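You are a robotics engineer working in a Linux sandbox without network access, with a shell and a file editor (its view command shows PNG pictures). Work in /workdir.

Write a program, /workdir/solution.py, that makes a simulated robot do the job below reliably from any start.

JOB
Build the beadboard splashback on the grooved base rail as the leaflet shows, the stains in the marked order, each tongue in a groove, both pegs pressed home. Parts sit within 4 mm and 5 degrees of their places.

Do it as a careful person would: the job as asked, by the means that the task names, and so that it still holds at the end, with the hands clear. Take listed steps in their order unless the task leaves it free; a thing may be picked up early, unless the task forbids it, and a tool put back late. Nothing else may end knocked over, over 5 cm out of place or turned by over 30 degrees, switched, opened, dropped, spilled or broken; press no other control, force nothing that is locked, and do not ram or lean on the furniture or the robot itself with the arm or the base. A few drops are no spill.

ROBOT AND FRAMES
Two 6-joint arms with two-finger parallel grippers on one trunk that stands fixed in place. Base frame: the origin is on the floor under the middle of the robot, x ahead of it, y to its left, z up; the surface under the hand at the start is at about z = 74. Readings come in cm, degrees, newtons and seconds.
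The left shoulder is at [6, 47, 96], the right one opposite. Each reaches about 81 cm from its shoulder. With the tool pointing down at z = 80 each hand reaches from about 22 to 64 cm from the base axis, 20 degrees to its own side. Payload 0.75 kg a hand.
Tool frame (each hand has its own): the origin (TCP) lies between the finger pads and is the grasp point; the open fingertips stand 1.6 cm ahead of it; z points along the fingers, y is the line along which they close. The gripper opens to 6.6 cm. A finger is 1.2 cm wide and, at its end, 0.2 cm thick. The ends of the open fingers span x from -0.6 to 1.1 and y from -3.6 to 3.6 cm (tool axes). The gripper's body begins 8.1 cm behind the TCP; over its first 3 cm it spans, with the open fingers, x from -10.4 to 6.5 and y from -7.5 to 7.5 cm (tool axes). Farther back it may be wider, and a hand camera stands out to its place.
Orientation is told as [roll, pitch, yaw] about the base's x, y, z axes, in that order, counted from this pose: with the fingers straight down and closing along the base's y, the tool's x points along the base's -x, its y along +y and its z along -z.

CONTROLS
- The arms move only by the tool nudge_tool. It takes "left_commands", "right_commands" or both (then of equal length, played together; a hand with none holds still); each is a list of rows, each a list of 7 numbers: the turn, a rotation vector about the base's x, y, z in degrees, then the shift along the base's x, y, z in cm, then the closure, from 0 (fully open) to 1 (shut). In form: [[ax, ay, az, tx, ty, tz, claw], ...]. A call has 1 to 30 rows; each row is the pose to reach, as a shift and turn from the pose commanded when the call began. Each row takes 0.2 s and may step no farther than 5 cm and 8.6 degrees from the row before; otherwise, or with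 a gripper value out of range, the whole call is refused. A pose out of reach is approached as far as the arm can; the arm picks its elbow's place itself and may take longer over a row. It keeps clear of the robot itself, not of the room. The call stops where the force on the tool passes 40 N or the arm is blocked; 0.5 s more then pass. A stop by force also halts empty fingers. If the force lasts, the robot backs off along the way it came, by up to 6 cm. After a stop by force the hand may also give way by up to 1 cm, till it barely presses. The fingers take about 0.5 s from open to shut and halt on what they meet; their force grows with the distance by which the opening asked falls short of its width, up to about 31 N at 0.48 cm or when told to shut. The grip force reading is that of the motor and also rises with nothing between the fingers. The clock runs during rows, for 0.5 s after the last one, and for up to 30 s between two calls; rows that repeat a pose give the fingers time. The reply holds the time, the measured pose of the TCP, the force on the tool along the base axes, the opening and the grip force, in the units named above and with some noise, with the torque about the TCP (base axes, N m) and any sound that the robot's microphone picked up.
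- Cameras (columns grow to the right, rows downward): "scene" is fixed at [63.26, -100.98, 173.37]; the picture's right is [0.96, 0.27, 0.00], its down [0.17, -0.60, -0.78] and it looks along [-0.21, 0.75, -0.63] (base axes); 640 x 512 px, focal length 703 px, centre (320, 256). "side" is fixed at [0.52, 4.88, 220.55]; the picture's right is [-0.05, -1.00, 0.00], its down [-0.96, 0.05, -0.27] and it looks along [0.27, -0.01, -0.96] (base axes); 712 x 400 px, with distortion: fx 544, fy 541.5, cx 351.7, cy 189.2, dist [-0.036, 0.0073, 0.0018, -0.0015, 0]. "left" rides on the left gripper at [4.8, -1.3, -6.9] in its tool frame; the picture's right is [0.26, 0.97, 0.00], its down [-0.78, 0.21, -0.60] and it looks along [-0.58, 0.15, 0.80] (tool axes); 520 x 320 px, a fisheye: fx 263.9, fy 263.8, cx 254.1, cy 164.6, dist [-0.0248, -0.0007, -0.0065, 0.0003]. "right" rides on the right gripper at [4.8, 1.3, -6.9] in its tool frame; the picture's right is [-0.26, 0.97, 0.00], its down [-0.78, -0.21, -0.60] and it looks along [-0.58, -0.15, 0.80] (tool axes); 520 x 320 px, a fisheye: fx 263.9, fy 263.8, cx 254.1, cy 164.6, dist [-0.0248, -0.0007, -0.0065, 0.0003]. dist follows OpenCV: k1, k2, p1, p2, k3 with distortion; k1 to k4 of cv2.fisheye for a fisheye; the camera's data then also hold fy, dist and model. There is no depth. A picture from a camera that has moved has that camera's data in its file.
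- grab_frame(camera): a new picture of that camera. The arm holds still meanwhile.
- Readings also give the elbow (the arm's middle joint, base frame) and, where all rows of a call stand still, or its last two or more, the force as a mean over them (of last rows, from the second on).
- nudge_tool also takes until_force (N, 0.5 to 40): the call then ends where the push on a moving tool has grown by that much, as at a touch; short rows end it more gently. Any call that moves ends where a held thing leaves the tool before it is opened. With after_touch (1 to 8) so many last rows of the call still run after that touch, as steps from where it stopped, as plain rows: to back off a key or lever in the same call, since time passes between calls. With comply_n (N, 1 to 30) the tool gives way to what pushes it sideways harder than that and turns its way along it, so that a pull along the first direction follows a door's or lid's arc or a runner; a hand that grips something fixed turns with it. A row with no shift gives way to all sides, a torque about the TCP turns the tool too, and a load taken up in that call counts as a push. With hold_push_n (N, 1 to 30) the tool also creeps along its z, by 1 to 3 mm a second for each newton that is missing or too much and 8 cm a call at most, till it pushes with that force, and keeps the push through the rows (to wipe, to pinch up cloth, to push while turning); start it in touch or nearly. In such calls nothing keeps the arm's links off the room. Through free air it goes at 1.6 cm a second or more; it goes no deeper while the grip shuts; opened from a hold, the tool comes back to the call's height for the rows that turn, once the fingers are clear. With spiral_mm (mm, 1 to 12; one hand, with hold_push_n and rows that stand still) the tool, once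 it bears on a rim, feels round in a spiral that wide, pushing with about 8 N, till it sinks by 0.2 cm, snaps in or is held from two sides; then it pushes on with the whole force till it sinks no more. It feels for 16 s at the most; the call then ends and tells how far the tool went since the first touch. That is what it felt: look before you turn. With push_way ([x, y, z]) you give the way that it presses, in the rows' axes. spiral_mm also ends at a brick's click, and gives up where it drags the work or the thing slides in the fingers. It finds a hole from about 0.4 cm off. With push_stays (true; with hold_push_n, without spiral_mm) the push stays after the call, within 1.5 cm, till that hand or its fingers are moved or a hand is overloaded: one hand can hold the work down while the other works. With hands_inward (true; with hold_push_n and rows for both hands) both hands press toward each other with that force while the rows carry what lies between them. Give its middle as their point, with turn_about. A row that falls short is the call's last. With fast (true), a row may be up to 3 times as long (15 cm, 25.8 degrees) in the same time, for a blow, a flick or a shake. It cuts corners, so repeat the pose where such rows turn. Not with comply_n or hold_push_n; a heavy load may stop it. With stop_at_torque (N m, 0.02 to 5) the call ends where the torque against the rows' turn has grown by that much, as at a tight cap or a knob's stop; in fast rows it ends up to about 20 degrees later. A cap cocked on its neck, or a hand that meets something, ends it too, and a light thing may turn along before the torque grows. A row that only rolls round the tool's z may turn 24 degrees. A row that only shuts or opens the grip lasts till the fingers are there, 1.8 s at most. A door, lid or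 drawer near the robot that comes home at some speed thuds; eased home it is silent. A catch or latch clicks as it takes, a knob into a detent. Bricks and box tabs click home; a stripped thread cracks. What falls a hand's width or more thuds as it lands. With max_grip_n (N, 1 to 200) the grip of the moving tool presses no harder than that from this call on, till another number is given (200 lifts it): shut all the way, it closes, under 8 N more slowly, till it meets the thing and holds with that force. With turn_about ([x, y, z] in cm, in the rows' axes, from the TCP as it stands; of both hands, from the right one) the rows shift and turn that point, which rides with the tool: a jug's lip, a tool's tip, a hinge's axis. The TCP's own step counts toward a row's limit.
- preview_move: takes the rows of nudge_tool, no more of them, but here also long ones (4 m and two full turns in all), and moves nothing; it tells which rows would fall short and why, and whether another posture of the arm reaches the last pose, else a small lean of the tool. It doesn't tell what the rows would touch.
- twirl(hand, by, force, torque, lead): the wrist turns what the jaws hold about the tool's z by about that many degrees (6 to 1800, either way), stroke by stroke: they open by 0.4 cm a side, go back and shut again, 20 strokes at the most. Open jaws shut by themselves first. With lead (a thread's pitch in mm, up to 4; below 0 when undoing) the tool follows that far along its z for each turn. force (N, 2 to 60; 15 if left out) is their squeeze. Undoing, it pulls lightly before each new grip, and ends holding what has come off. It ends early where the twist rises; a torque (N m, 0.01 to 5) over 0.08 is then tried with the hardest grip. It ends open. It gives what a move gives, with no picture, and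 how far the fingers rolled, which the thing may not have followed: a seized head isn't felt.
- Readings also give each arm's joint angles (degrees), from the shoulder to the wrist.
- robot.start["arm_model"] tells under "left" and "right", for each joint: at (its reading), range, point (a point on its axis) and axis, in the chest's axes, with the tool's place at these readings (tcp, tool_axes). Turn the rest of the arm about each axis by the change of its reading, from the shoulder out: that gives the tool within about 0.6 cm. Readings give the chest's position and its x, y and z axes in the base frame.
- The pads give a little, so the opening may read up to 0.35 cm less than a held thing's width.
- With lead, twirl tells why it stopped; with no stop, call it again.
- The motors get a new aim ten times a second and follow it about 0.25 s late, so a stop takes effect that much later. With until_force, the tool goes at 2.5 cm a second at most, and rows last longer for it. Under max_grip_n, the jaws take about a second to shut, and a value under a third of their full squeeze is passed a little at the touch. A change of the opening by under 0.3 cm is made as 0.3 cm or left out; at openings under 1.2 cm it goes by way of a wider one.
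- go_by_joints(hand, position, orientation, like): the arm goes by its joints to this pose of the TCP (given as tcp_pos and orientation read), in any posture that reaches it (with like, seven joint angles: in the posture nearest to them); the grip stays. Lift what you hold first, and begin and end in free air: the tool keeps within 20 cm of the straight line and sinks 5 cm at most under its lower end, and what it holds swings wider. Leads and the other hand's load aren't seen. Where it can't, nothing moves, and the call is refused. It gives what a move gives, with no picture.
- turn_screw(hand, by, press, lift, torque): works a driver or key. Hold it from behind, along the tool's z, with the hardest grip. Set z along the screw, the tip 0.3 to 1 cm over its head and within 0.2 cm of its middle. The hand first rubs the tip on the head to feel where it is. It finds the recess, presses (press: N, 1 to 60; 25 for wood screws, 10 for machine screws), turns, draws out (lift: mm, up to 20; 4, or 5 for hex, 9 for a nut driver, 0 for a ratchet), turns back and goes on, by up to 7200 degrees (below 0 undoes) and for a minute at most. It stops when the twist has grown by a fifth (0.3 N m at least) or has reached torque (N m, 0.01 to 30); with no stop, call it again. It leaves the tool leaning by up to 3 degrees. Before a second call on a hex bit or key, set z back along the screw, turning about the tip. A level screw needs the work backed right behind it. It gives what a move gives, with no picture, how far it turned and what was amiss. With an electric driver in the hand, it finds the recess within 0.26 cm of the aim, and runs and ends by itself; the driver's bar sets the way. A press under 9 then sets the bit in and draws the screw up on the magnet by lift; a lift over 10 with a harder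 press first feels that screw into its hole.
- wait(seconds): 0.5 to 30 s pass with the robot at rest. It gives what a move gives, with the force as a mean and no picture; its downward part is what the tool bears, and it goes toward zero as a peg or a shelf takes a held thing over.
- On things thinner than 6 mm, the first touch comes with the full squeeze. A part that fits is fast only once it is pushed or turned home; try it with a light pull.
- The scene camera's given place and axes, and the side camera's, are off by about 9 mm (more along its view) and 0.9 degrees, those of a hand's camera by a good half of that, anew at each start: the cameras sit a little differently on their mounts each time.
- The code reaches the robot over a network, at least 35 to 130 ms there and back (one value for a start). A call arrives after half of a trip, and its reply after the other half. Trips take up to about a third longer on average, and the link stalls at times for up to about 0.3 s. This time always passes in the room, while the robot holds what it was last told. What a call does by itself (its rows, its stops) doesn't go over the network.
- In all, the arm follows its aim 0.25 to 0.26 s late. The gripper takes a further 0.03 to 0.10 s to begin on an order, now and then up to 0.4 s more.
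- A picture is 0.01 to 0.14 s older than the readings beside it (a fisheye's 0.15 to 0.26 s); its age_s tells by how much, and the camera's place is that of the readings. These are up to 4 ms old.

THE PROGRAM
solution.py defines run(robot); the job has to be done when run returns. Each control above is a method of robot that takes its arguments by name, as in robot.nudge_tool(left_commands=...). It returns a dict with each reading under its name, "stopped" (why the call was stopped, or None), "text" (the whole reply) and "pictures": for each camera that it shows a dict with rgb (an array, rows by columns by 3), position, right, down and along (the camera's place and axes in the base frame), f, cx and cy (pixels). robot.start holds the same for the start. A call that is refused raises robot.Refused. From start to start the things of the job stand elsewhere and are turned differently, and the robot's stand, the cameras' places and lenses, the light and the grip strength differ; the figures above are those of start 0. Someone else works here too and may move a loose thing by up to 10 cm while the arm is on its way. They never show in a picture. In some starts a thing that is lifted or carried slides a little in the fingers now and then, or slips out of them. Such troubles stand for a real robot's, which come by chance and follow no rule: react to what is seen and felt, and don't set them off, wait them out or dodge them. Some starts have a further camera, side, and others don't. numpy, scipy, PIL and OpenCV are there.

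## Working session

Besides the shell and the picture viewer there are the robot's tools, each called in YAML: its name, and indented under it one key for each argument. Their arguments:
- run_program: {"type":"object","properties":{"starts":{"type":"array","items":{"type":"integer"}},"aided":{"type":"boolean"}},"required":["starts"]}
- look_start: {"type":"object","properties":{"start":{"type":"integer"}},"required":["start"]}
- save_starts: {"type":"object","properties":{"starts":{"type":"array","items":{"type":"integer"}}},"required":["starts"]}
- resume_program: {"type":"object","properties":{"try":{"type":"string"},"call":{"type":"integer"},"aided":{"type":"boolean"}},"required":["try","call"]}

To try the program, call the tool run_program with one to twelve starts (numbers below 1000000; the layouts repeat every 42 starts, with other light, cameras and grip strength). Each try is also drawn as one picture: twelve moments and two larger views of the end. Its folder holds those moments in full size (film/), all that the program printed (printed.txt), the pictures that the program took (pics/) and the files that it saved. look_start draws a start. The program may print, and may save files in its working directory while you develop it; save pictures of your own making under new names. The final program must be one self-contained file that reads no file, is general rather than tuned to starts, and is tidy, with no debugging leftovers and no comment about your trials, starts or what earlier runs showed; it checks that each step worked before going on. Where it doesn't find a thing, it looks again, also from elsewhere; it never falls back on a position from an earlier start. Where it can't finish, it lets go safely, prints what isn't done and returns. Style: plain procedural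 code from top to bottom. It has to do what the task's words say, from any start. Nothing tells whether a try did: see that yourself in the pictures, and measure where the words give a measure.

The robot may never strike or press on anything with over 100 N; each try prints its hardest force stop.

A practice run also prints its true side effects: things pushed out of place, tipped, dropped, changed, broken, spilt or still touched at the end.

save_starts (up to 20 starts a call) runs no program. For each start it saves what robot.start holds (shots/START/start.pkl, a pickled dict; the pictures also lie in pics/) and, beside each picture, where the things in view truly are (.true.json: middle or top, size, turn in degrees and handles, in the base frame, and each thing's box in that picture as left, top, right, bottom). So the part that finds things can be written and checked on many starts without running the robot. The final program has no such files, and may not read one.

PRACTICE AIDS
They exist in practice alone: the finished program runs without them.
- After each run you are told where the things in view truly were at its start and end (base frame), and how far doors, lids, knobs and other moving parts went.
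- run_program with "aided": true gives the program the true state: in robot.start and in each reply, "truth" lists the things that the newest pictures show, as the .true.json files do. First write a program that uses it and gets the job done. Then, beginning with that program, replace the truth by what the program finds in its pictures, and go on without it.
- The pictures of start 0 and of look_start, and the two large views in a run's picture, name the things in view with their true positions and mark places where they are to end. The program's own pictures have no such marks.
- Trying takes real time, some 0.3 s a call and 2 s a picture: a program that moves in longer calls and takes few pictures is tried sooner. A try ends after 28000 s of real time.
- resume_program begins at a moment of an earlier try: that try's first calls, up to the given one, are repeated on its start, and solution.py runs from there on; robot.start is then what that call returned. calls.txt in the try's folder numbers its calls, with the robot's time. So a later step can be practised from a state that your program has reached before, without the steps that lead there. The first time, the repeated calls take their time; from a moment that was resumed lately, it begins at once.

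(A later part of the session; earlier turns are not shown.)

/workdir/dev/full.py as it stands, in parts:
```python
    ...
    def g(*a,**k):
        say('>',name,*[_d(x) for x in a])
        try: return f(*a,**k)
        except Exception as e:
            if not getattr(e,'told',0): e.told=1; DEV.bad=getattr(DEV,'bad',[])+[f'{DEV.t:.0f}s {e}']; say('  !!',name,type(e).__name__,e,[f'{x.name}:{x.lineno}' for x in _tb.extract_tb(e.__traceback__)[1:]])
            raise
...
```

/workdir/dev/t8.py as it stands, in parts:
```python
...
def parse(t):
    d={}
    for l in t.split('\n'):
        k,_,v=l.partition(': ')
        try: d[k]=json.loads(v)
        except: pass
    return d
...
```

```bash
cd /workdir; cat src/pb*.py | tail -n +331
```

```text
    """Sets the held peg into the arm's own hole; feels for it with light touches along the camera's line of sight."""
    rest(other(arm))
    home = sight_hole(peg, arm)
    across = unit(tool_pose(arm)[:3, 1] * (1, 1, 0))
    for along, aside in PEG_TOUCHES:
        spot = shift(*along * np.cross(across, UP) + aside * across) @ home
        aim = steady_at(arm, shift(z=2.9) @ spot)
        if follow([arm], raised(aim, (-1.5, -0.9, 0)), 0.35) or peg.T[2, 3] < home[2, 3] + 1.95:
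            break
        move_thing([arm], shift(z=3.8) @ spot, 0.7)
        measure_peg(arm, take_shot(arm), 3)
        if off_place(peg.T, home)[2] > 12:
            raise Setback("the peg has turned in the fingers")
    else:
        raise Setback("the peg misses its hole")
    let_go([arm], "panel")
    peg.T = shift(z=1.4) @ home


def set_peg(peg):
    """Sets the peg into its hole and presses it home."""
    arm = arm_for(peg)
    if peg.where == "table":
        take_peg(peg, arm)
    if peg.where == "hand":
        start_peg(peg, arm)
    home = shift(z=TABLE + CAP_TOP - 0.7 - peg.T[2, 3]) @ peg.T
    for force in (22, 26, 30):
        press_down(peg, apply(home, [0, 0, 1.9]), force)
        peg.T = home
        _, height, _ = inspect(peg, home, [look_at(arm, home[:3, 3] + UP, (0, -1, 0.2), 13, peg)])
        if height < 0.15:
            return
    raise Setback("a peg does not go home")


# ---------------------------------------------------------------- laying things ready

def once_built(thing):
    """What will be in the way of handling the thing when the panel stands."""
    return [t for t in obstacles(thing) if t.where == "fixed" or (t.kind, t.where) == ("peg", "table")] + [
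        Record(T=in_panel(0, 0, -2.3 * (thing.kind == "cap")), shape=SHAPES["panel"], kind="panel", where="panel")]


def as_lying(thing):
    lying = thing.where == "table" and lies_flat(thing) and not on_its_head(thing.T)
    return thing.T if lying else in_panel(0) @ RESTING[thing.kind][0]


def moved_to(T, places):
    """The poses of a thing that lies at T when it is moved to these places (x, y, degrees turned)."""
    poses = spin(2, places[:, 2] * DEG) @ pose(T[:3, :3])
    poses[:, :3, 3] = apply(state.fixture.T, np.c_[places[:, :2], np.full(len(places), T[2, 3] - TABLE)])
    return poses


def room_for(thing, poses, things):
    points = apply(poses, thing.shape.skin)
    return room(points, np.zeros(points.shape[1]), things)


def pick_costs(thing, things, at=None):
    """What it takes each arm (rows) to pick the thing up with each grasp, from where it lies or from the pose at."""
    way = raised(thing.T if at is None else at)
    return np.array([handling_costs(arm, thing, grasps_for(thing), way, things) for arm in state.arms])


def put_on_table(arm, way):
    """Lowers the held thing along the way, lets go, and sees how it lies."""
    thing = arm.held
    move_thing([arm], way[0], 0.7, touching=True)
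    let_go([arm], "table")
    thing.T = shift(z=-4.5) @ way[-1]
    if refit([take_shot(arm)], thing, lying_doubts(thing)) < 0.5:
        thing.where = "lost"
    if thing.where == "lost":
        search(thing)


def lay_down(thing, spots, costs, judge=None):
    """Moves a thing that lies on the table, or is held, to the best of these spots; judge adds to the cost of a spot.

    If a neighbour turns out to have been moved, the spot may be taken: the thing then goes back to where it lay.
    """
    way_back = raised(thing.T, (0.1, 2, 4.5)) if thing.where == "table" else None
    if thing.where == "hand":
        arm = holders()[0]
        grasps = [holding(arm)]
        moves = reach_costs(arm, grasps, spots)[None]
    else:
        make_room(thing)
        picks = pick_costs(thing, obstacles(thing))
        chosen = np.unique([k for row in picks for k in np.argsort(row)[:30] if np.isfinite(row[k])])
        grasps = [grasps_for(thing)[k] for k in chosen]
        moves = [row[chosen, None] + reach_costs(arm, grasps, spots) for arm, row in zip(state.arms, picks) if grasps]
    if not grasps or not len(spots):
        raise Setback(f"the {thing.kind} cannot be laid ready")
    best = np.argsort(costs + np.min(moves, (0, 1)))[:50]
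    extras = costs[best] + [judge(T) if judge else 0 for T in spots[best]]
    heights = np.array([0.1, 0.4, 0.9] if thing.kind == "peg" or thing.where == "hand" else [0.1])
    ways = [raised(T, (height, 2, 4.5)) for T in spots[best] for height in heights]
    arm, way = fetch(thing, make_plan(thing, ways, np.add.outer(extras, 6 * (heights - 0.1)).ravel(), grasps))
    carry_to(arm, way[-1])
    look_at(other(arm), way[0, :3, 3], (0, -0.3, 1), 27, thing)
    if any(not lost.stayed for lost in lost_things()):
        if way_back is not None:
            carry_to(arm, way_back[-1])
            put_on_table(arm, way_back)
        raise Setback("a thing on the table has been moved")
    put_on_table(arm, way)


def park_post(post, kept_free):
    """Lays a post near the table's front, clear of what is to be kept free."""
    lying = as_lying(post)
    askew = np.arctan2(lying[0, 2], lying[1, 2]) / DEG
    spots = moved_to(lying, grid(np.arange(-21, 22, 2), np.arange(-24, -17, 1.5), askew + np.array([-8, 0, 8, 172, 180, 188])))
    spots = spots[(room_for(post, spots, obstacles(post)) > 1) & (room_for(post, spots, kept_free) > 2.8)]
    lay_down(post, spots, 0.1 * norm(spots[:, :3, 3] - post.T[:3, 3], axis=1))


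def park_peg(peg, kept_free=()):
    """Lays the peg in front of the rail, if it can where the arm on its hole's side will take it."""
    spots = moved_to(as_lying(peg), grid(np.arange(-26, 27, 2), np.arange(-24, -7, 1.25), np.arange(0, 360, 30)))
    least = room_for(peg, spots, obstacles(peg) + list(kept_free))
    spots, least = spots[least > 1.3], least[least > 1.3]
    upright = [g for g in HEAD_GRASPS if g.G[1, 2] < -0.7 and abs(g.G[1, 1]) < 0.1 and g.G[2, 2] < -0.4]
    near_panel = np.maximum(0, 12 + apply(inv(state.fixture.T), spots[:, :3, 3])[:, 1])
    arm, later = arm_for(peg), once_built(peg)
    inserting = peg_costs(arm, peg, later)
    lay_down(peg, spots, np.minimum(reach_costs(arm, upright, spots).min(0), 4) + 0.4 * near_panel + AMPLE - least,
             lambda T: min((inserting + handling_costs(arm, peg, HEAD_GRASPS, raised(T), later)).min(), 5))


def crowding(cap, spots):
    """For each loose thing (rows), at which of these spots the cap would keep the fingers from it."""
    loose = [thing for thing in obstacles(cap) if thing.where == "table"]
    return loose, np.array([room_for(cap, spots, [thing]) < (1.3 if thing.kind == "peg" else 2.4)
                            for thing in loose]).reshape(-1, len(spots))


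def park_cap(cap):
    """Lays the cap in front of the rail, where both hands can take it beside the standing panel.

    That place is cleared first. A cap that lies on its back or side is turned over from hand to hand.
    """
    lying = in_panel(0) @ RESTING["cap"][0]
    turns = 180 * (cap.T[:3, 0] @ lying[:3, 0] < 0) + np.array([-3, 0, 3])
    spots = moved_to(lying, grid((-3.4, -2, 0, 2, 3.4), np.arange(-15, -10, 1.0), turns))
    later = [thing for thing in once_built(cap) if thing.where != "table"]
    costs = np.array([min(cap_grasps(cap, cap_way(T), later)[1], 20) for T in spots])
    loose, crowded = crowding(cap, spots)
    best = np.argmin(costs + 2 * crowded.sum(0))
    for thing, in_the_way in zip(loose, crowded[:, best]):
        if in_the_way and cap.where == "table":
            attempt(park_peg if thing.kind == "peg" else park_post, thing, [Record(T=spots[best], shape=cap.shape)])
    free = room_for(cap, spots, obstacles(cap)) > 0.7
    spots, costs = spots[free], (costs + 10 * crowding(cap, spots)[1].sum(0))[free]
    if len(spots) and (cap.where == "hand" or cap.T[2, 2] < 0.8):
        best = np.argsort(costs)[:6]
        fetch(cap, make_plan(cap, [raised(T) for T in spots[best]], costs[best] - costs.min()))
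    lay_down(cap, spots, costs)


def drag_clear(thing):
    """Drags a lying thing, with the fingertips on its top, to the nearest spot at which a hand can take it."""
    things, centre = obstacles(thing), thing.T[:3, 3]
    top = centre + (20 - first_hit(centre + 20 * UP, -UP[None], [thing])[0]) * UP
    here = apply(inv(state.fixture.T), centre) * (1, 1, 0)
    places = here + grid(np.arange(-24, 25, 3), np.arange(-12, 13, 3), [0])
    places = places[(abs(places[:, 0]) < 50) & (places[:, 1] > -22)]
    least = min(room_for(thing, thing.T[None], things)[0], 0.3) - 0.2
    for spot in moved_to(thing.T, places[np.argsort(norm(places - here, axis=1))]):
        move = spot[:3, 3] - centre
        if room_for(thing, between(thing.T, spot), things).min() < least or pick_costs(thing, things, spot).min() > 3:
            continue
        arm, T, cost = choose_poke(shift(*top) @ spin(0, np.pi), (2, 2), 0, (0, 20, 35, 50, 65), 3, things, (move / 2, move))
        if np.isfinite(cost):
            come_up(arm, T, -UP, 3)
            for offset in (-1.2 * UP, move + unit(move) - 1.2 * UP, move + unit(move) + 3 * UP):
                straight([arm], [shift(*offset) @ T], 0.7, touching=True)
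            thing.T, thing.where = spot, "lost"
            return search(thing)
    raise Setback(f"the {thing.kind} lies where no hand can take it")


def make_room(thing):
    """Where the fingers cannot get at a lying thing, moves the neighbour that is in the way, or drags the thing clear."""
    for neighbour in obstacles(thing):
        if (thing.where == neighbour.where == "table" and np.isinf(pick_costs(thing, obstacles(thing)).min())
                and np.isfinite(pick_costs(thing, obstacles(thing, neighbour)).min())):
            moves = grid(np.arange(-9, 10, 1.5), np.arange(-9, 10, 1.5), (-4, 0, 4))
            spots = moved_to(neighbour.T, moves + (inv(state.fixture.T) @ neighbour.T)[:3, 3] * (1, 1, 0))
            free = (room_for(neighbour, spots, obstacles(neighbour)) > 0.7) & (room_for(neighbour, spots, [thing]) > 2.8)
            lay_down(neighbour, spots[free], 0.2 * norm(moves[free], axis=1))
    if thing.where == "table" and thing.kind != "peg" and np.isinf(pick_costs(thing, obstacles(thing)).min()):
        drag_clear(thing)


def sweeps_for(peg, things):
    """Ways of an upright board that shift the peg toward where a hand can take it, and how poor each outcome is.

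    The board's face or its grooved edge pushes the peg, or its tongue ploughs the peg aside, as from close by the rail.
    """
    x, y, _ = apply(inv(state.fixture.T), apply(peg.T, [0, 0, 0.5]))
    strokes = []
    if abs(y) < 5.4 and abs(x) < 26:
        for way, slant in grid((-1, 1), (35, 45)):
            blade = spin(2, np.arctan2(-np.sign(y) * np.sin(slant * DEG), way * np.cos(slant * DEG))) @ shift(-2.4)
            ends = [shift(x + way * along, 2.55 * np.sign(y)) @ blade for along in (-3.3, 7.5)]
            strokes.append((*ends, (x + 3 * way, 7 * np.sign(y)), 5 if x * way > 17 else -3))
    for heading, length, aside, flip in grid(np.arange(0, 360, 20) * DEG, (4, 8), (-1, 0, 1), (-0.5, 0.5)):
        frame = shift(x, y) @ spin(2, heading)
        ends = [frame @ shift(along, aside) @ spin(2, flip * np.pi) for along in (-3.8, length - 1.6)]
        strokes.append((*ends, apply(frame, [length, 0, 0])[:2], 0.5 * abs(aside)))
    for heading, length in grid(np.arange(0, 360, 15) * DEG, (5, 9)):
        frame = shift(x, y) @ spin(2, heading)
        ends = [frame @ shift(along) @ spin(2, np.pi) for along in (-5.2, length - 3.4)]
        strokes.append((*ends, apply(frame, [length, 0, 0])[:2], 4))
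    for heading, side, beyond in grid(np.arange(0, 360, 15) * DEG, (-1, 1), (1.1, 2)):
        frame = shift(x, y) @ spin(2, heading)
        ends = [frame @ shift(along, -side * beyond) @ spin(2, -side * 45 * DEG) @ shift(-2.4) for along in (-2.3, 7.5)]
        strokes.append((*ends, apply(frame, [3, 3 * side, 0])[:2], 2.5 - 0.5 * beyond))
    ways, costs = [], []
    for start, end, (x, y), cost in strokes:
        start, end = (in_panel(0, 0, 8.35) @ T for T in (start, end))
        way = np.array([shift(z=5.5) @ end, end, start, shift(z=5.5) @ start])
        swept = apply(between(start, end, 2), SHAPES["board"].skin)
        if room(swept, np.zeros(swept.shape[1]), things).min() > 0.1:
            spot = in_panel(x, y, 0.8)[:3, 3]
            far = min(norm((spot - arm.shoulder)[:2]) for arm in state.arms)
            free = 3 + room(spot[None, None], np.array([3.0]), things)[0]
            ways.append(way)
            costs.append(cost + 0.6 * max(far - 60, 0) + 1.2 * max(5.5 - free, 0) + 3 * max(-22 - y, 0))
    if not ways:
        raise GiveUp("a peg lies where it cannot be swept from")
    best = np.argsort(costs)[:16]
    return [ways[k] for k in best], np.array(costs)[best] - min(costs)


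def sweep_peg(board, peg):
    """Sweeps a peg that no hand can take with a board's lower end, stroke by stroke, till one can."""
    for _ in range(12):
        if pick_costs(peg, obstacles(peg, board)).min() < 4:
            return
        arm, way = fetch(board, make_plan(board, *sweeps_for(peg, obstacles(peg, board))))
        hold_over(arm, way)
        make_way(arm, way @ inv(arm.grip))
        for T in way[-2::-1]:
            move_thing([arm], T, 0.5, touching=True)
        peg.T, peg.where = way[1], "lost"
        search(peg)
    raise GiveUp("a peg lies where no hand can take it")


def rack_again(board):
    """Puts the board back into a rack: leaning, one corner first, which then finds the end of the slot."""
    if board.where == "rack":
        return
    stations = ((0, 0, 0), (0, 1.2, 0), (0.3, 2.0, 4), (0.3, 1.9, 10), (-0.7, 1.9, 10), (-0.7, 3.2, 10), (-0.7, 5, 10))
    ways = [np.array([slot @ shift(end * (2.4 + x), 0, height - 8) @ spin(1, end * lean * DEG) @ shift(-2.4 * end, 0, 8)
                      for x, height, lean in stations]) for slot in free_slots() for end in (-1, 1)]
    arm, way = fetch(board, make_plan(board, ways, np.zeros(len(ways))))
    lower_in(arm, way, "rack")
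    board.T = way[0]


def set_aside(thing):
    """Frees the hand: a board goes back into a rack, anything else onto a clear spot of the table."""
    if thing.kind == "board":
        return rack_again(thing)
    places = grid(np.arange(-24, 25, 3), np.arange(-23, -7, 2), np.arange(0, 360, 15))
    spots = np.concatenate([moved_to(in_panel(0) @ resting, places) for resting in RESTING[thing.kind] if not on_its_head(resting)])
    least = room_for(thing, spots, obstacles(thing))
    lay_down(thing, spots[least > 1], AMPLE - least[least > 1])


def put_down(arms):
    """Lowers what the hands hold till it rests on something, and lets go."""
    thing = arms[0].held
    poses = raised(thing.T, -np.arange(0, 60, 0.2))
    rests = (room_for(thing, poses, obstacles(thing)) < 0) | (apply(poses, thing.shape.skin)[..., 2].min(1) < TABLE)
    move_thing(arms, poses[rests.argmax()], touching=True)
    let_go(arms, "lost")
```

```bash
cd /workdir; cat src/p*.py > /tmp/final.py; python3 - <<'E'
import ast,re,collections
src=open('/tmp/final.py').read(); t=ast.parse(src)
loads=collections.Counter(n.id for n in ast.walk(t) if isinstance(n,ast.Name) and isinstance(n.ctx,ast.Load))
top=[]
for n in t.body:
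    if isinstance(n,(ast.FunctionDef,ast.ClassDef)): top.append(n.name)
    elif isinstance(n,ast.Assign):
        top+= [x.id for tt in n.targets for x in ast.walk(tt) if isinstance(x,ast.Name)]
    elif isinstance(n,(ast.Import,ast.ImportFrom)): top+=[(a.asname or a.name) for a in n.names]
print('unused top',[x for x in top if not loads[x]])
print('dups',[x for x,c in collections.Counter(top).items() if c>1])
import builtins
for f in ast.walk(t):
    if isinstance(f,ast.FunctionDef):
        st={n.id for n in ast.walk(f) if isinstance(n,ast.Name) and isinstance(n.ctx,ast.Store)}|{a.arg for a in f.args.args}
        ld={n.id for n in ast.walk(f) if isinstance(n,ast.Name) and isinstance(n.ctx,ast.Load)}
        u=[x for x in st-ld if x!='_']
        if u: print(f.name,'unused',u)
        if f in t.body:
            inner={g.name for g in ast.walk(f) if isinstance(g,ast.FunctionDef)}|{a.arg for g in ast.walk(f) if isinstance(g,(ast.FunctionDef,ast.Lambda)) for a in g.args.args+([g.args.vararg] if g.args.vararg else [])}|{h.name for h in ast.walk(f) if isinstance(h,ast.ExceptHandler)}
            und=[x for x in ld-st-inner if x not in top and not hasattr(builtins,x)]
            if und: print(f.name,'UNDEFINED',und)
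print('long lines',[(i+1,len(l)) for i,l in enumerate(src.split('\n')) if len(l)>130])
print([l for l in src.split('\n') if 'print(' in l or 'open(' in l])
print([l for l in src.split('\n') if '#' in l and '----' not in l])
E
cat /tmp/mock.txt
```

```text
unused top ['untwist']
dups []
take_stock unused ['score']
long lines [(935, 131), (1273, 134), (1339, 132), (1354, 134), (1932, 135), (1949, 134), (2319, 132)]
['    print(f"Not done: {\', \'.join(open_steps)} ({reason})." if reason else "The splashback is built.")', '            print(f"The {arm.name} arm could not be taken aside.")']
["# The panel's frame: origin under the middle of the rail, x the way the panel grows (left to right),", "# y away from the robot, z up. A part's own frame lies like the panel's when the part is in its place.", "# Each arm has a list of corrections, fitted to its camera's pictures of the rail and the racks:", '# base (6), camera mount (6), and for each joint an offset, a give under gravity and two waves.']
```

```bash
cd /workdir; grep -n untwist dev/*.py | cut -c1-120 | head; cat dev/mockall.sh; awk 'length>130{print FILENAME": "FNR": "$0}' src/*.py; cat /tmp/mock.txt
```

```text
dev/hooks.py:6:def P6(T,ref): return untwist(inv(ref)@T)*D6
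dev/t17.py:7:    r=_f(sh,t,m,c); print('   ',t.kind,round(r.share,2),round(r.length),untwist(inv(state.fixture.T)@t.T)*D
dev/t8.py:26:print(np.array([untwist(inv(e[0])@x)*np.r_[1,1,1,57.3,57.3,57.3] for x in e]).std(0), repr(P[0][1]['right']
export OMP_NUM_THREADS=1 OPENBLAS_NUM_THREADS=1
cd /workdir; echo "$@" | tr ' ' '\n' | xargs -P2 -n1 python3 dev/mock.py 2>&1
src/p7_look.py: 35:     points = apply(thing.T, box.mean(0) + 0.8 * np.linspace(-0.5, 0.5, 9)[:, None] * (box[1] - box[0]) * (np.ptp(box, axis=0) > 5))
src/p8_find.py: 236:     faces = [(apply(board.T, grid((-1.5, -0.2, 1), [0.6 * side], np.linspace(3.5, 7, 5))), side * board.T[:3, 1]) for side in (-1, 1)]
src/p9_plan.py: 16:                   for grasp in grasps_at((x, 0, 0), 1, 3.6, np.r_[-50, -45, -40:41:10, 45, 50], 0.5, 0.03 * abs(x - 18), spare=1.8)]
src/p9_plan.py: 31:         grasps["board"] += grasps_at((-0.2, 0, z), 1, 1.2, sides, 1.2, 0.3) + grasps_at((0, 0, z), 0, 4.8, sides, 0.1, 1.0, spare=1.2)
src/pb_fit.py: 216:         refit([take_shot(arm) for arm in arms], cap, [spread_of(cap.T, (size, 0.15, size), (1, 2 * size, 0.3)) for size in (0.3, 0.8)])
src/pb_fit.py: 233:         shots = [look_at(arm, in_panel(-20 * arm.side, 0, CAP_TOP)[:3, 3], (-0.3 * arm.side, -1, 0.4), 20, cap) for arm in state.arms]
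src/pb_fit.py: 603:     spots = np.concatenate([moved_to(in_panel(0) @ resting, places) for resting in RESTING[thing.kind] if not on_its_head(resting)])
```

```bash
cd /workdir; cat src/p8*.py
```

```text
# ---------------------------------------------------------------- finding things

def place_fixture(T):
    """Enters the rail and the racks, with a board in each slot of the racks, at T."""
    state.things = []
    state.fixture = add_thing("fixture", T, "fixed")
    for x, y in RACK_SLOTS:
        add_thing("board", in_panel(x, y, 8.5), "rack")


def find_fixture(pictures):
    """Finds the rail and the racks in the pictures of the fixed cameras, searching all of the table before the robot."""
    middle = shift(52, 0, TABLE) @ spin(2, -np.pi / 2)
    place_fixture(middle)
    shots = [make_shot(picture, grey_gains(picture["rgb"])) for picture in pictures]
    tops = np.concatenate([grid(np.arange(a[0] + 1, b[0], 1.7), np.arange(a[1] + 0.8, b[1], 1.4), [b[2]])
                           for a, b in SHAPES["fixture"].boxes])
    around = grid(np.arange(-46, 46.1, 1.7), np.arange(-25, 9.1, 1.7), [0])
    apart = np.min([np.maximum(a - around, around - b)[:, :2].max(1) for a, b in SHAPES["fixture"].boxes], 0)
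    around = around[(apart > 0.8) & (apart < 5)]
    probes = []
    for shot in shots:
        eye = shot.T[:3, 3]
        bare = around[np.isinf(first_hit(eye, apply(middle, around) - eye, state.things))]
        probes.append((shot, cv2.GaussianBlur(shot.wood, (0, 0), 1.5), np.r_[tops, bare],
                       np.r_[np.full(len(tops), 1 / len(tops)), np.full(len(bare), -1 / len(bare))]))
    best = np.zeros(3)
    for steps in ((np.arange(-20, 21, 2), np.arange(-24, 25, 2), np.arange(-15, 16, 5)),
                  (np.arange(-2, 2.1, 0.5), np.arange(-2, 2.1, 0.5), np.arange(-4, 4.1, 1))):
        guesses = best + grid(*steps)
        poses = middle @ spin(2, guesses[:, 2] * DEG)
        poses[:, :2, 3] += guesses[:, :2]
        scores = np.concatenate([sum(sample(wood, pixels(shot, apply(part, points))) @ signs
                                     for shot, wood, points, signs in probes)
                                 for part in np.array_split(poses, 16)])
        best = guesses[scores.argmax()]
    place_fixture(poses[scores.argmax()])
    fit_outline(shots[:1], state.fixture, state.fixture, spread_of(middle, (0.7, 0.7, 0.001), (0.001, 0.001, 1.5)))
    place_fixture(state.fixture.T)


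CELL = 0.2
MAP_X, MAP_Y = np.arange(-54, 54, CELL), np.arange(-28, 42, CELL)
POST_PRINT = [(-1.9, 1.9, -7.85, 5.35), (-1.2, 1.2, -8.85, 8.85)]
FOOTPRINTS = {"leaflet": [(-21, 21, 0, 12)], "cap": [(-26.5, 26.5, -1.8, 1.8)], "tongued post": POST_PRINT,
              "grooved post": POST_PRINT, "board": [(-2.3, 2.3, -8, 8)],
              "peg": [(-0.8, 0.8, -1.9, -0.7), (-0.35, 0.35, -0.7, 1.8)]}
LYING = spin(0, np.pi / 2)
ON_FACE = [shift(z=1.3) @ LYING @ spin(2, a) for a in (0, np.pi)]
ON_EDGE = [shift(z=1.8) @ LYING @ spin(2, a) for a in (np.pi / 2, -np.pi / 2)]
RESTING = {"cap": [shift(z=1.1), shift(z=1.8) @ LYING], "peg": [shift(z=0.8) @ LYING, shift(0, -1.3, 1.9) @ spin(0, np.pi)],
           "grooved post": [ON_FACE[0], ON_EDGE[0]], "tongued post": [T @ shift(-0.1) for T in ON_FACE] + ON_EDGE[:1],
           "board": [shift(z=-0.7) @ T for T in ON_FACE]}


def table_map(shots):
    """The table from above, just over its top: 1 where all pictures show some unknown thing, 0 where it is bare."""
    points = apply(state.fixture.T, grid(MAP_X, MAP_Y, [0.85]))
    filled, views = np.ones(len(points), np.float32), np.zeros(len(points))
    paper = things_of("leaflet")
    for shot in shots:
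        uv, eye = pixels(shot, points), shot.T[:3, 3]
        seen = sample(shot.usable * ~cover(shot, obstacles(*paper), 0.15), uv) > 0
        seen &= ((points - eye) @ shot.T[:3, 2] > 1) & (first_hit(eye, points - eye, paper) > 1)
        filled[seen] = np.minimum(filled, sample(np.where(cover(shot, paper, 0.8), shot.wood, shot.solid), uv))[seen]
        views += seen
    return np.minimum(filled, 0.3 + 0.35 * views).astype(np.float32).reshape(len(MAP_X), len(MAP_Y))


def likely_places(filled, kind, count):
    """The places and turns (with scores) at which the kind's footprint matches the map best."""
    prints = np.array(FOOTPRINTS[kind], float)
    half = int(np.hypot(abs(prints[:, :2]).max(), abs(prints[:, 2:]).max()) / CELL) + 7
    cells = grid(*2 * [np.arange(-half, half + 1) * CELL], [0])
    best, turns = np.full(filled.shape, -1.0), np.zeros(filled.shape)
    for turn in {"leaflet": np.arange(-45, 46, 3), "cap": np.arange(-90, 90, 2)}.get(kind, np.arange(0, 360, 5)) * DEG:
        x, y, _ = apply(spin(2, -turn), cells).T
        apart = np.min([np.maximum.reduce([x0 - x, x - x1, y0 - y, y - y1]) for x0, x1, y0, y1 in prints], 0)
        inside, ring = apart < -0.05, (apart > 0.15) & (apart < 0.9) & ((y < 8) | (kind != "leaflet"))
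        kernel = (inside / inside.sum() - ring / ring.sum()).reshape(2 * half + 1, -1).astype(np.float32)
        scores = cv2.filter2D(filled, -1, kernel, borderType=cv2.BORDER_CONSTANT)
        turns[scores > best], best = turn, np.maximum(best, scores)
    best[:, (MAP_Y < -27.3) | (MAP_Y > (40 if kind == "leaflet" else 22))] = -1
    places = []
    for _ in range(count):
        i, j = np.unravel_index(best.argmax(), best.shape)
        places.append((in_panel(MAP_X[i], MAP_Y[j]) @ spin(2, turns[i, j]), best[i, j]))
        best[max(0, i - 12):i + 13, max(0, j - 12):j + 13] = -1
    return [(T, score) for T, score in places if score > 0.35]


def nearest_shots(shots, thing, count=6):
    """The closest pictures that show most of the thing."""
    points = apply(thing.T, thing.shape.skin)
    return sorted(shots, key=lambda s: norm(s.T[:3, 3] - thing.T[:3, 3]) / (in_view(s, points).mean() ** 2 + 0.01))[:count]


def faces_of(box):
    """Points spread over a box's faces, and their outward normals, each as long as the area that its point stands for."""
    counts = np.ceil((box[1] - box[0]) / 1.5)
    cell = (box[1] - box[0]) / counts
    lines = [low + size * (np.arange(count) + 0.5) for low, size, count in zip(box[0], cell, counts)]
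    points, normals = [], []
    for axis, side in np.ndindex(3, 2):
        points.append(grid(*lines[:axis], [box[side, axis]], *lines[axis + 1:]))
        normals += [np.eye(3)[axis] * (2 * side - 1) * cell.prod() / cell[axis]] * len(points[-1])
    return np.concatenate(points), np.array(normals)


def unexplained(shot):
    """For each pixel: 1 where it shows some unknown thing over the table, -1 where it shows the bare table, else 0."""
    table = Record(T=state.fixture.T, shape=Record(boxes=np.array([[(-52, -27.5, -0.1), (52, 16, 0)]])))
    known = shot.usable * cover(shot, [table], 0) * ~cover(shot, obstacles(), 0.25)
    return cv2.GaussianBlur((2 * shot.solid - 1) * known, (0, 0), 2)


def fallen_pose(signs, thing, spots, start):
    """The pose, flat, upright or propped up, in which a board or post best covers what pictures show of unknown things.

    The search sets out from the pose start, turned every way, at each of the spots. Returns the score too.
    """
    random = np.random.default_rng(3)
    points, normals = faces_of(thing.shape.boxes[0])
    poses = spin(2, random.uniform(0, 2 * np.pi, len(spots))) @ start
    poses[:, :3, 3] += spots
    for size in np.geomspace(2.5, 0.1, 26):
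        moves = size * random.normal(size=(len(poses), 6)) * random.uniform(0, 1.5, (len(poses), 1))
        poses[:, :3, 3] += moves[:, :3]
        poses[:, :3, :3] = poses[:, :3, :3] @ Rotation.from_rotvec(moves[:, 3:] * (9, 9, 18) * DEG).as_matrix()
        places, outward = apply(poses, points), normals @ np.swapaxes(poses[:, :3, :3], 1, 2)
        areas = [np.maximum(outward @ unit(shot.T[:3, 3] - poses[:, :3, 3])[..., None], 0)[..., 0] for shot, _ in signs]
        scores = np.mean([(area * sample(sign, pixels(shot, places))).sum(1) for (shot, sign), area in zip(signs, areas)], 0)
        aloft = np.minimum(places[..., 2].min(1) - TABLE, room(places[:, ::2], np.zeros(len(points[::2])), obstacles()))
        scores -= np.maximum(-5 * aloft, 2 * aloft) + 0.3 * (poses[:, 2, 3] - TABLE)
        poses = np.repeat(poses[np.argsort(-scores)[:200]], 10, 0)
    return poses[0], scores.max()


def fallen_guesses(shots, thing, filled):
    """Poses, with their doubts and merits, in which a board or post may have come down."""
    random = np.random.default_rng(4)
    signs = [(shot, unexplained(shot)) for shot in shots]
    chances = (filled * (filled > 0.6) * (MAP_Y < 16)).ravel().astype(float) + 1e-6
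    spots = np.r_[apply(state.fixture.T, random.choice(grid(MAP_X, MAP_Y, [0]), 5000, p=chances / chances.sum())),
                  random.normal((*thing.T[:2, 3], TABLE), (6, 6, 0), (3000, 3))]
    centre, guesses = shift(*thing.shape.boxes[0].mean(0)), []
    for start in (shift(z=3) @ LYING, shift(z=9.5)):
        T, score = fallen_pose(signs, thing, spots, start)
        body = T @ centre
        guesses += [(body @ spin(2, roll) @ spin(0, flip) @ inv(centre), spread_of(body, (0.5, 0.5, 0.6), (4, 4, 10)), 0.15)
                    for roll, flip in grid(np.arange(4) * np.pi / 2, (0, np.pi)) if score > 0]
    return guesses


def slide_to_fit(shots, thing):
    """Tries a board or post further along its length, where its long edges fit as well, and keeps a clearly better pose."""
    before, fits = thing.T, []
    for along in (0, -1.5, 1.5, -3, 3, -4.5, 4.5):
        thing.T = before @ shift(z=along)
        fits.append((fit_outline(shots, thing, thing, spread_of(thing.T, (0.3, 0.3, 0.8), (2, 2, 4))), thing.T))
    scores = [fit.share * min(fit.length / (fits[0][0].length + 1), 1) for fit, _ in fits]
    thing.T = fits[np.argmax(scores)][1] if max(scores) > scores[0] + 0.08 else before


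def find_ends(shots, cap):
    """Slides the cap along its length to where its ends lie best on the pictures' edges."""
    before, along, fits = cap.T, cap.T[:3, 0], []
    for slide in np.arange(-6, 6.1, 0.75):
        cap.T = before @ shift(slide)
        fit = fit_outline(shots, cap, cap, spread_of(cap.T, (0.4, 0.1, 0.1), (0.5, 0.2, 0.2)))
        fits.append((along @ fit.H[:3, :3] @ along, gap(cap.T, before)[:3] @ along))
    cap.T = before @ shift(max(fits)[1])


def find_on_table(shots, thing, fallen=False):
    """Looks in the pictures for a lost thing that lies on the table or, if fallen, on others; tells whether it was found."""
    filled, guesses, last = table_map(shots), [], thing.T
    for place, score in likely_places(filled, thing.kind, 3):
        doubt = spread_of(place, (0.25, 0.25, 0.03), (0.2, 0.2, 4 if thing.kind == "peg" else 1.2))
        guesses += [(place @ spin(2, turn) @ T, doubt, 0.3 * score) for T in RESTING[thing.kind] for turn in (0, np.pi)]
    if fallen and thing.kind in UPRIGHTS:
        guesses += fallen_guesses(shots, thing, filled)
    found = []
    for thing.T, doubt, merit in guesses:
        share = fit_outline(nearest_shots(shots, thing), thing, thing, doubt).share
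        found.append((share + merit, share, thing.T))
    _, share, T = max(found, key=lambda entry: entry[0], default=(0, 0, last))
    thing.T, thing.where = (T, "table") if share > 0.45 else (last, "lost")
    if fallen and thing.kind in UPRIGHTS and share > 0.45:
        slide_to_fit(nearest_shots(shots, thing), thing)
    return share > 0.45


def best_view(shots, faces, subject):
    """The picture that shows one of the faces (points and normal) largest: pixels a square cm, picture, points seen."""
    views = []
    for shot in shots:
        eye = shot.T[:3, 3]
        for points, normal in faces:
            seen = in_view(shot, points) & (first_hit(eye, points - eye, obstacles(subject)) > 0.995)
            sizes = shot.lens["f"] ** 2 * ((eye - points) @ normal) / norm(eye - points, axis=1) ** 3
            views.append((sizes.mean() * seen.mean() ** 3, shot, points[seen]))
    return max(views, key=lambda view: view[0])


def clear_view(shots, faces, subject, toward):
    """A picture that shows one of the faces well, and the points seen; takes further pictures where there is none."""
    target = faces[0][0].mean(0)
    for aside in (0, -0.6, 0.6, None):
        size, shot, points = best_view(shots, faces, subject)
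        if size > 12:
            return shot, points
        if aside is not None:
            shots.append(look_at(nearer_arm(target), target, np.add(toward, (aside, 0, 0)), 24, subject))
    raise GiveUp("a stain cannot be seen")


def colour_at(shot, points):
    """Brightness, red to green and green to blue, as logarithms."""
    red, green, blue = np.log(np.median(sample(shot.rgb, pixels(shot, points)), 0) / shot.level + 0.02)
    return np.array([green, red - green, green - blue])


STAINS = {"bare": (0.65, 0.09, 0.18), "honey": (0.27, 0.35, 0.59), "walnut": (-0.4, 0.33, 0.25)}


def mark_colour(shots, index):
    """The colour of a mark on the rail's front, in the light in which the rail's own wood looks bare."""
    patch = apply(in_panel(board_x(index)), grid((-2.3, -0.6, -0.1, 0.4, 2.1), [-2.25], (2.2, 2.5, 2.8)))
    shot, points = clear_view(shots, [(patch, -state.fixture.T[:3, 1])], None, (0, -1, 0.9))
    on_mark = norm(points - patch.mean(0), axis=1) < 1
    return colour_at(shot, points[on_mark]) - colour_at(shot, points[~on_mark]) + STAINS["bare"]


def board_colour(shots, board):
    faces = [(apply(board.T, grid((-1.5, -0.2, 1), [0.6 * side], np.linspace(3.5, 7, 5))), side * board.T[:3, 1]) for side in (-1, 1)]
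    return colour_at(*clear_view(shots, faces, board, (0, -0.6, 1)))


def match_stains(shots):
    """Gives each board the stain that it has, and returns the stains that the marks ask for, from left to right."""
    boards, stains = things_of("board"), np.array(list(STAINS.values()))
    wanted, offered = (norm((np.array(colours)[:, None] - stains) * (weight, 1.5, 1.2), axis=2) ** 2 for colours, weight in (
        ([mark_colour(shots, index) for index in range(BOARD_COUNT)], 0.5), ([board_colour(shots, b) for b in boards], 0.25)))
    unlike = wanted[:, None] + offered[None]
    marks = []
    for mark, board in zip(*linear_sum_assignment(unlike.min(2))):
        boards[board].stain = list(STAINS)[unlike[mark, board].argmin()]
        marks.append(boards[board].stain)
    return marks


def groove_shade(shot, thing):
    """How much darker the middle of the side that should hold the thing's groove is than its lips."""
    low, high = thing.shape.boxes[0]
    if thing.kind == "cap":
        lines = [grid(np.arange(-8, 8, 0.5), [y], [low[2]]) for y in (-1.3, 1.3, -0.3, 0, 0.3)]
    else:
        lines = [grid([low[0]], [y], np.arange(-5, 7, 0.5)) for y in (0.7 * low[1], 0.7 * high[1], -0.1, 0, 0.1)]
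    lines, eye = apply(thing.T, np.array(lines)), shot.T[:3, 3]
    seen = in_view(shot, lines).all(0) & (first_hit(eye, lines[3] - eye, obstacles(thing)) > 1)
    light = np.log(sample(shot.features[..., 0], pixels(shot, lines)) + 10)
    return np.median((light[:2].min(0) - light[2:].min(0))[seen]) if seen.sum() > 5 else 0.0


def find_hole(shots, near):
    """The middle of the dark hole in the cap's top, from the rays to it and from the frame near, where it should be."""
    steps = np.arange(-1.6, 1.61, 0.04)
    points = apply(near, grid(steps, steps, [0]))
    H = np.eye(3) / 0.25 ** 2
    g, sighted = H @ near[:3, 3], False
    for shot in shots:
        seen = in_view(shot, points).astype(np.float32)
        grey = sample(shot.features[..., 0], pixels(shot, points))
        spot, around = (np.divide(*(cv2.GaussianBlur(image.reshape(len(steps), -1), (0, 0), size) + 1e-6
                                    for image in (seen * grey, seen))).ravel() for size in (4, 14))
        dark = seen * (1 - spot / around) * (norm(points - near[:3, 3], axis=1) < 1.1)
        if dark.max() > 0.1:
            ray = unit(points[dark.argmax()] - shot.T[:3, 3])
            across = (np.eye(3) - np.outer(ray, ray)) / 0.04 ** 2
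            H, g, sighted = H + across, g + across @ shot.T[:3, 3], True
    if not sighted:
        raise Setback("the hand's camera does not show the hole")
    return np.linalg.solve(H, g)
```

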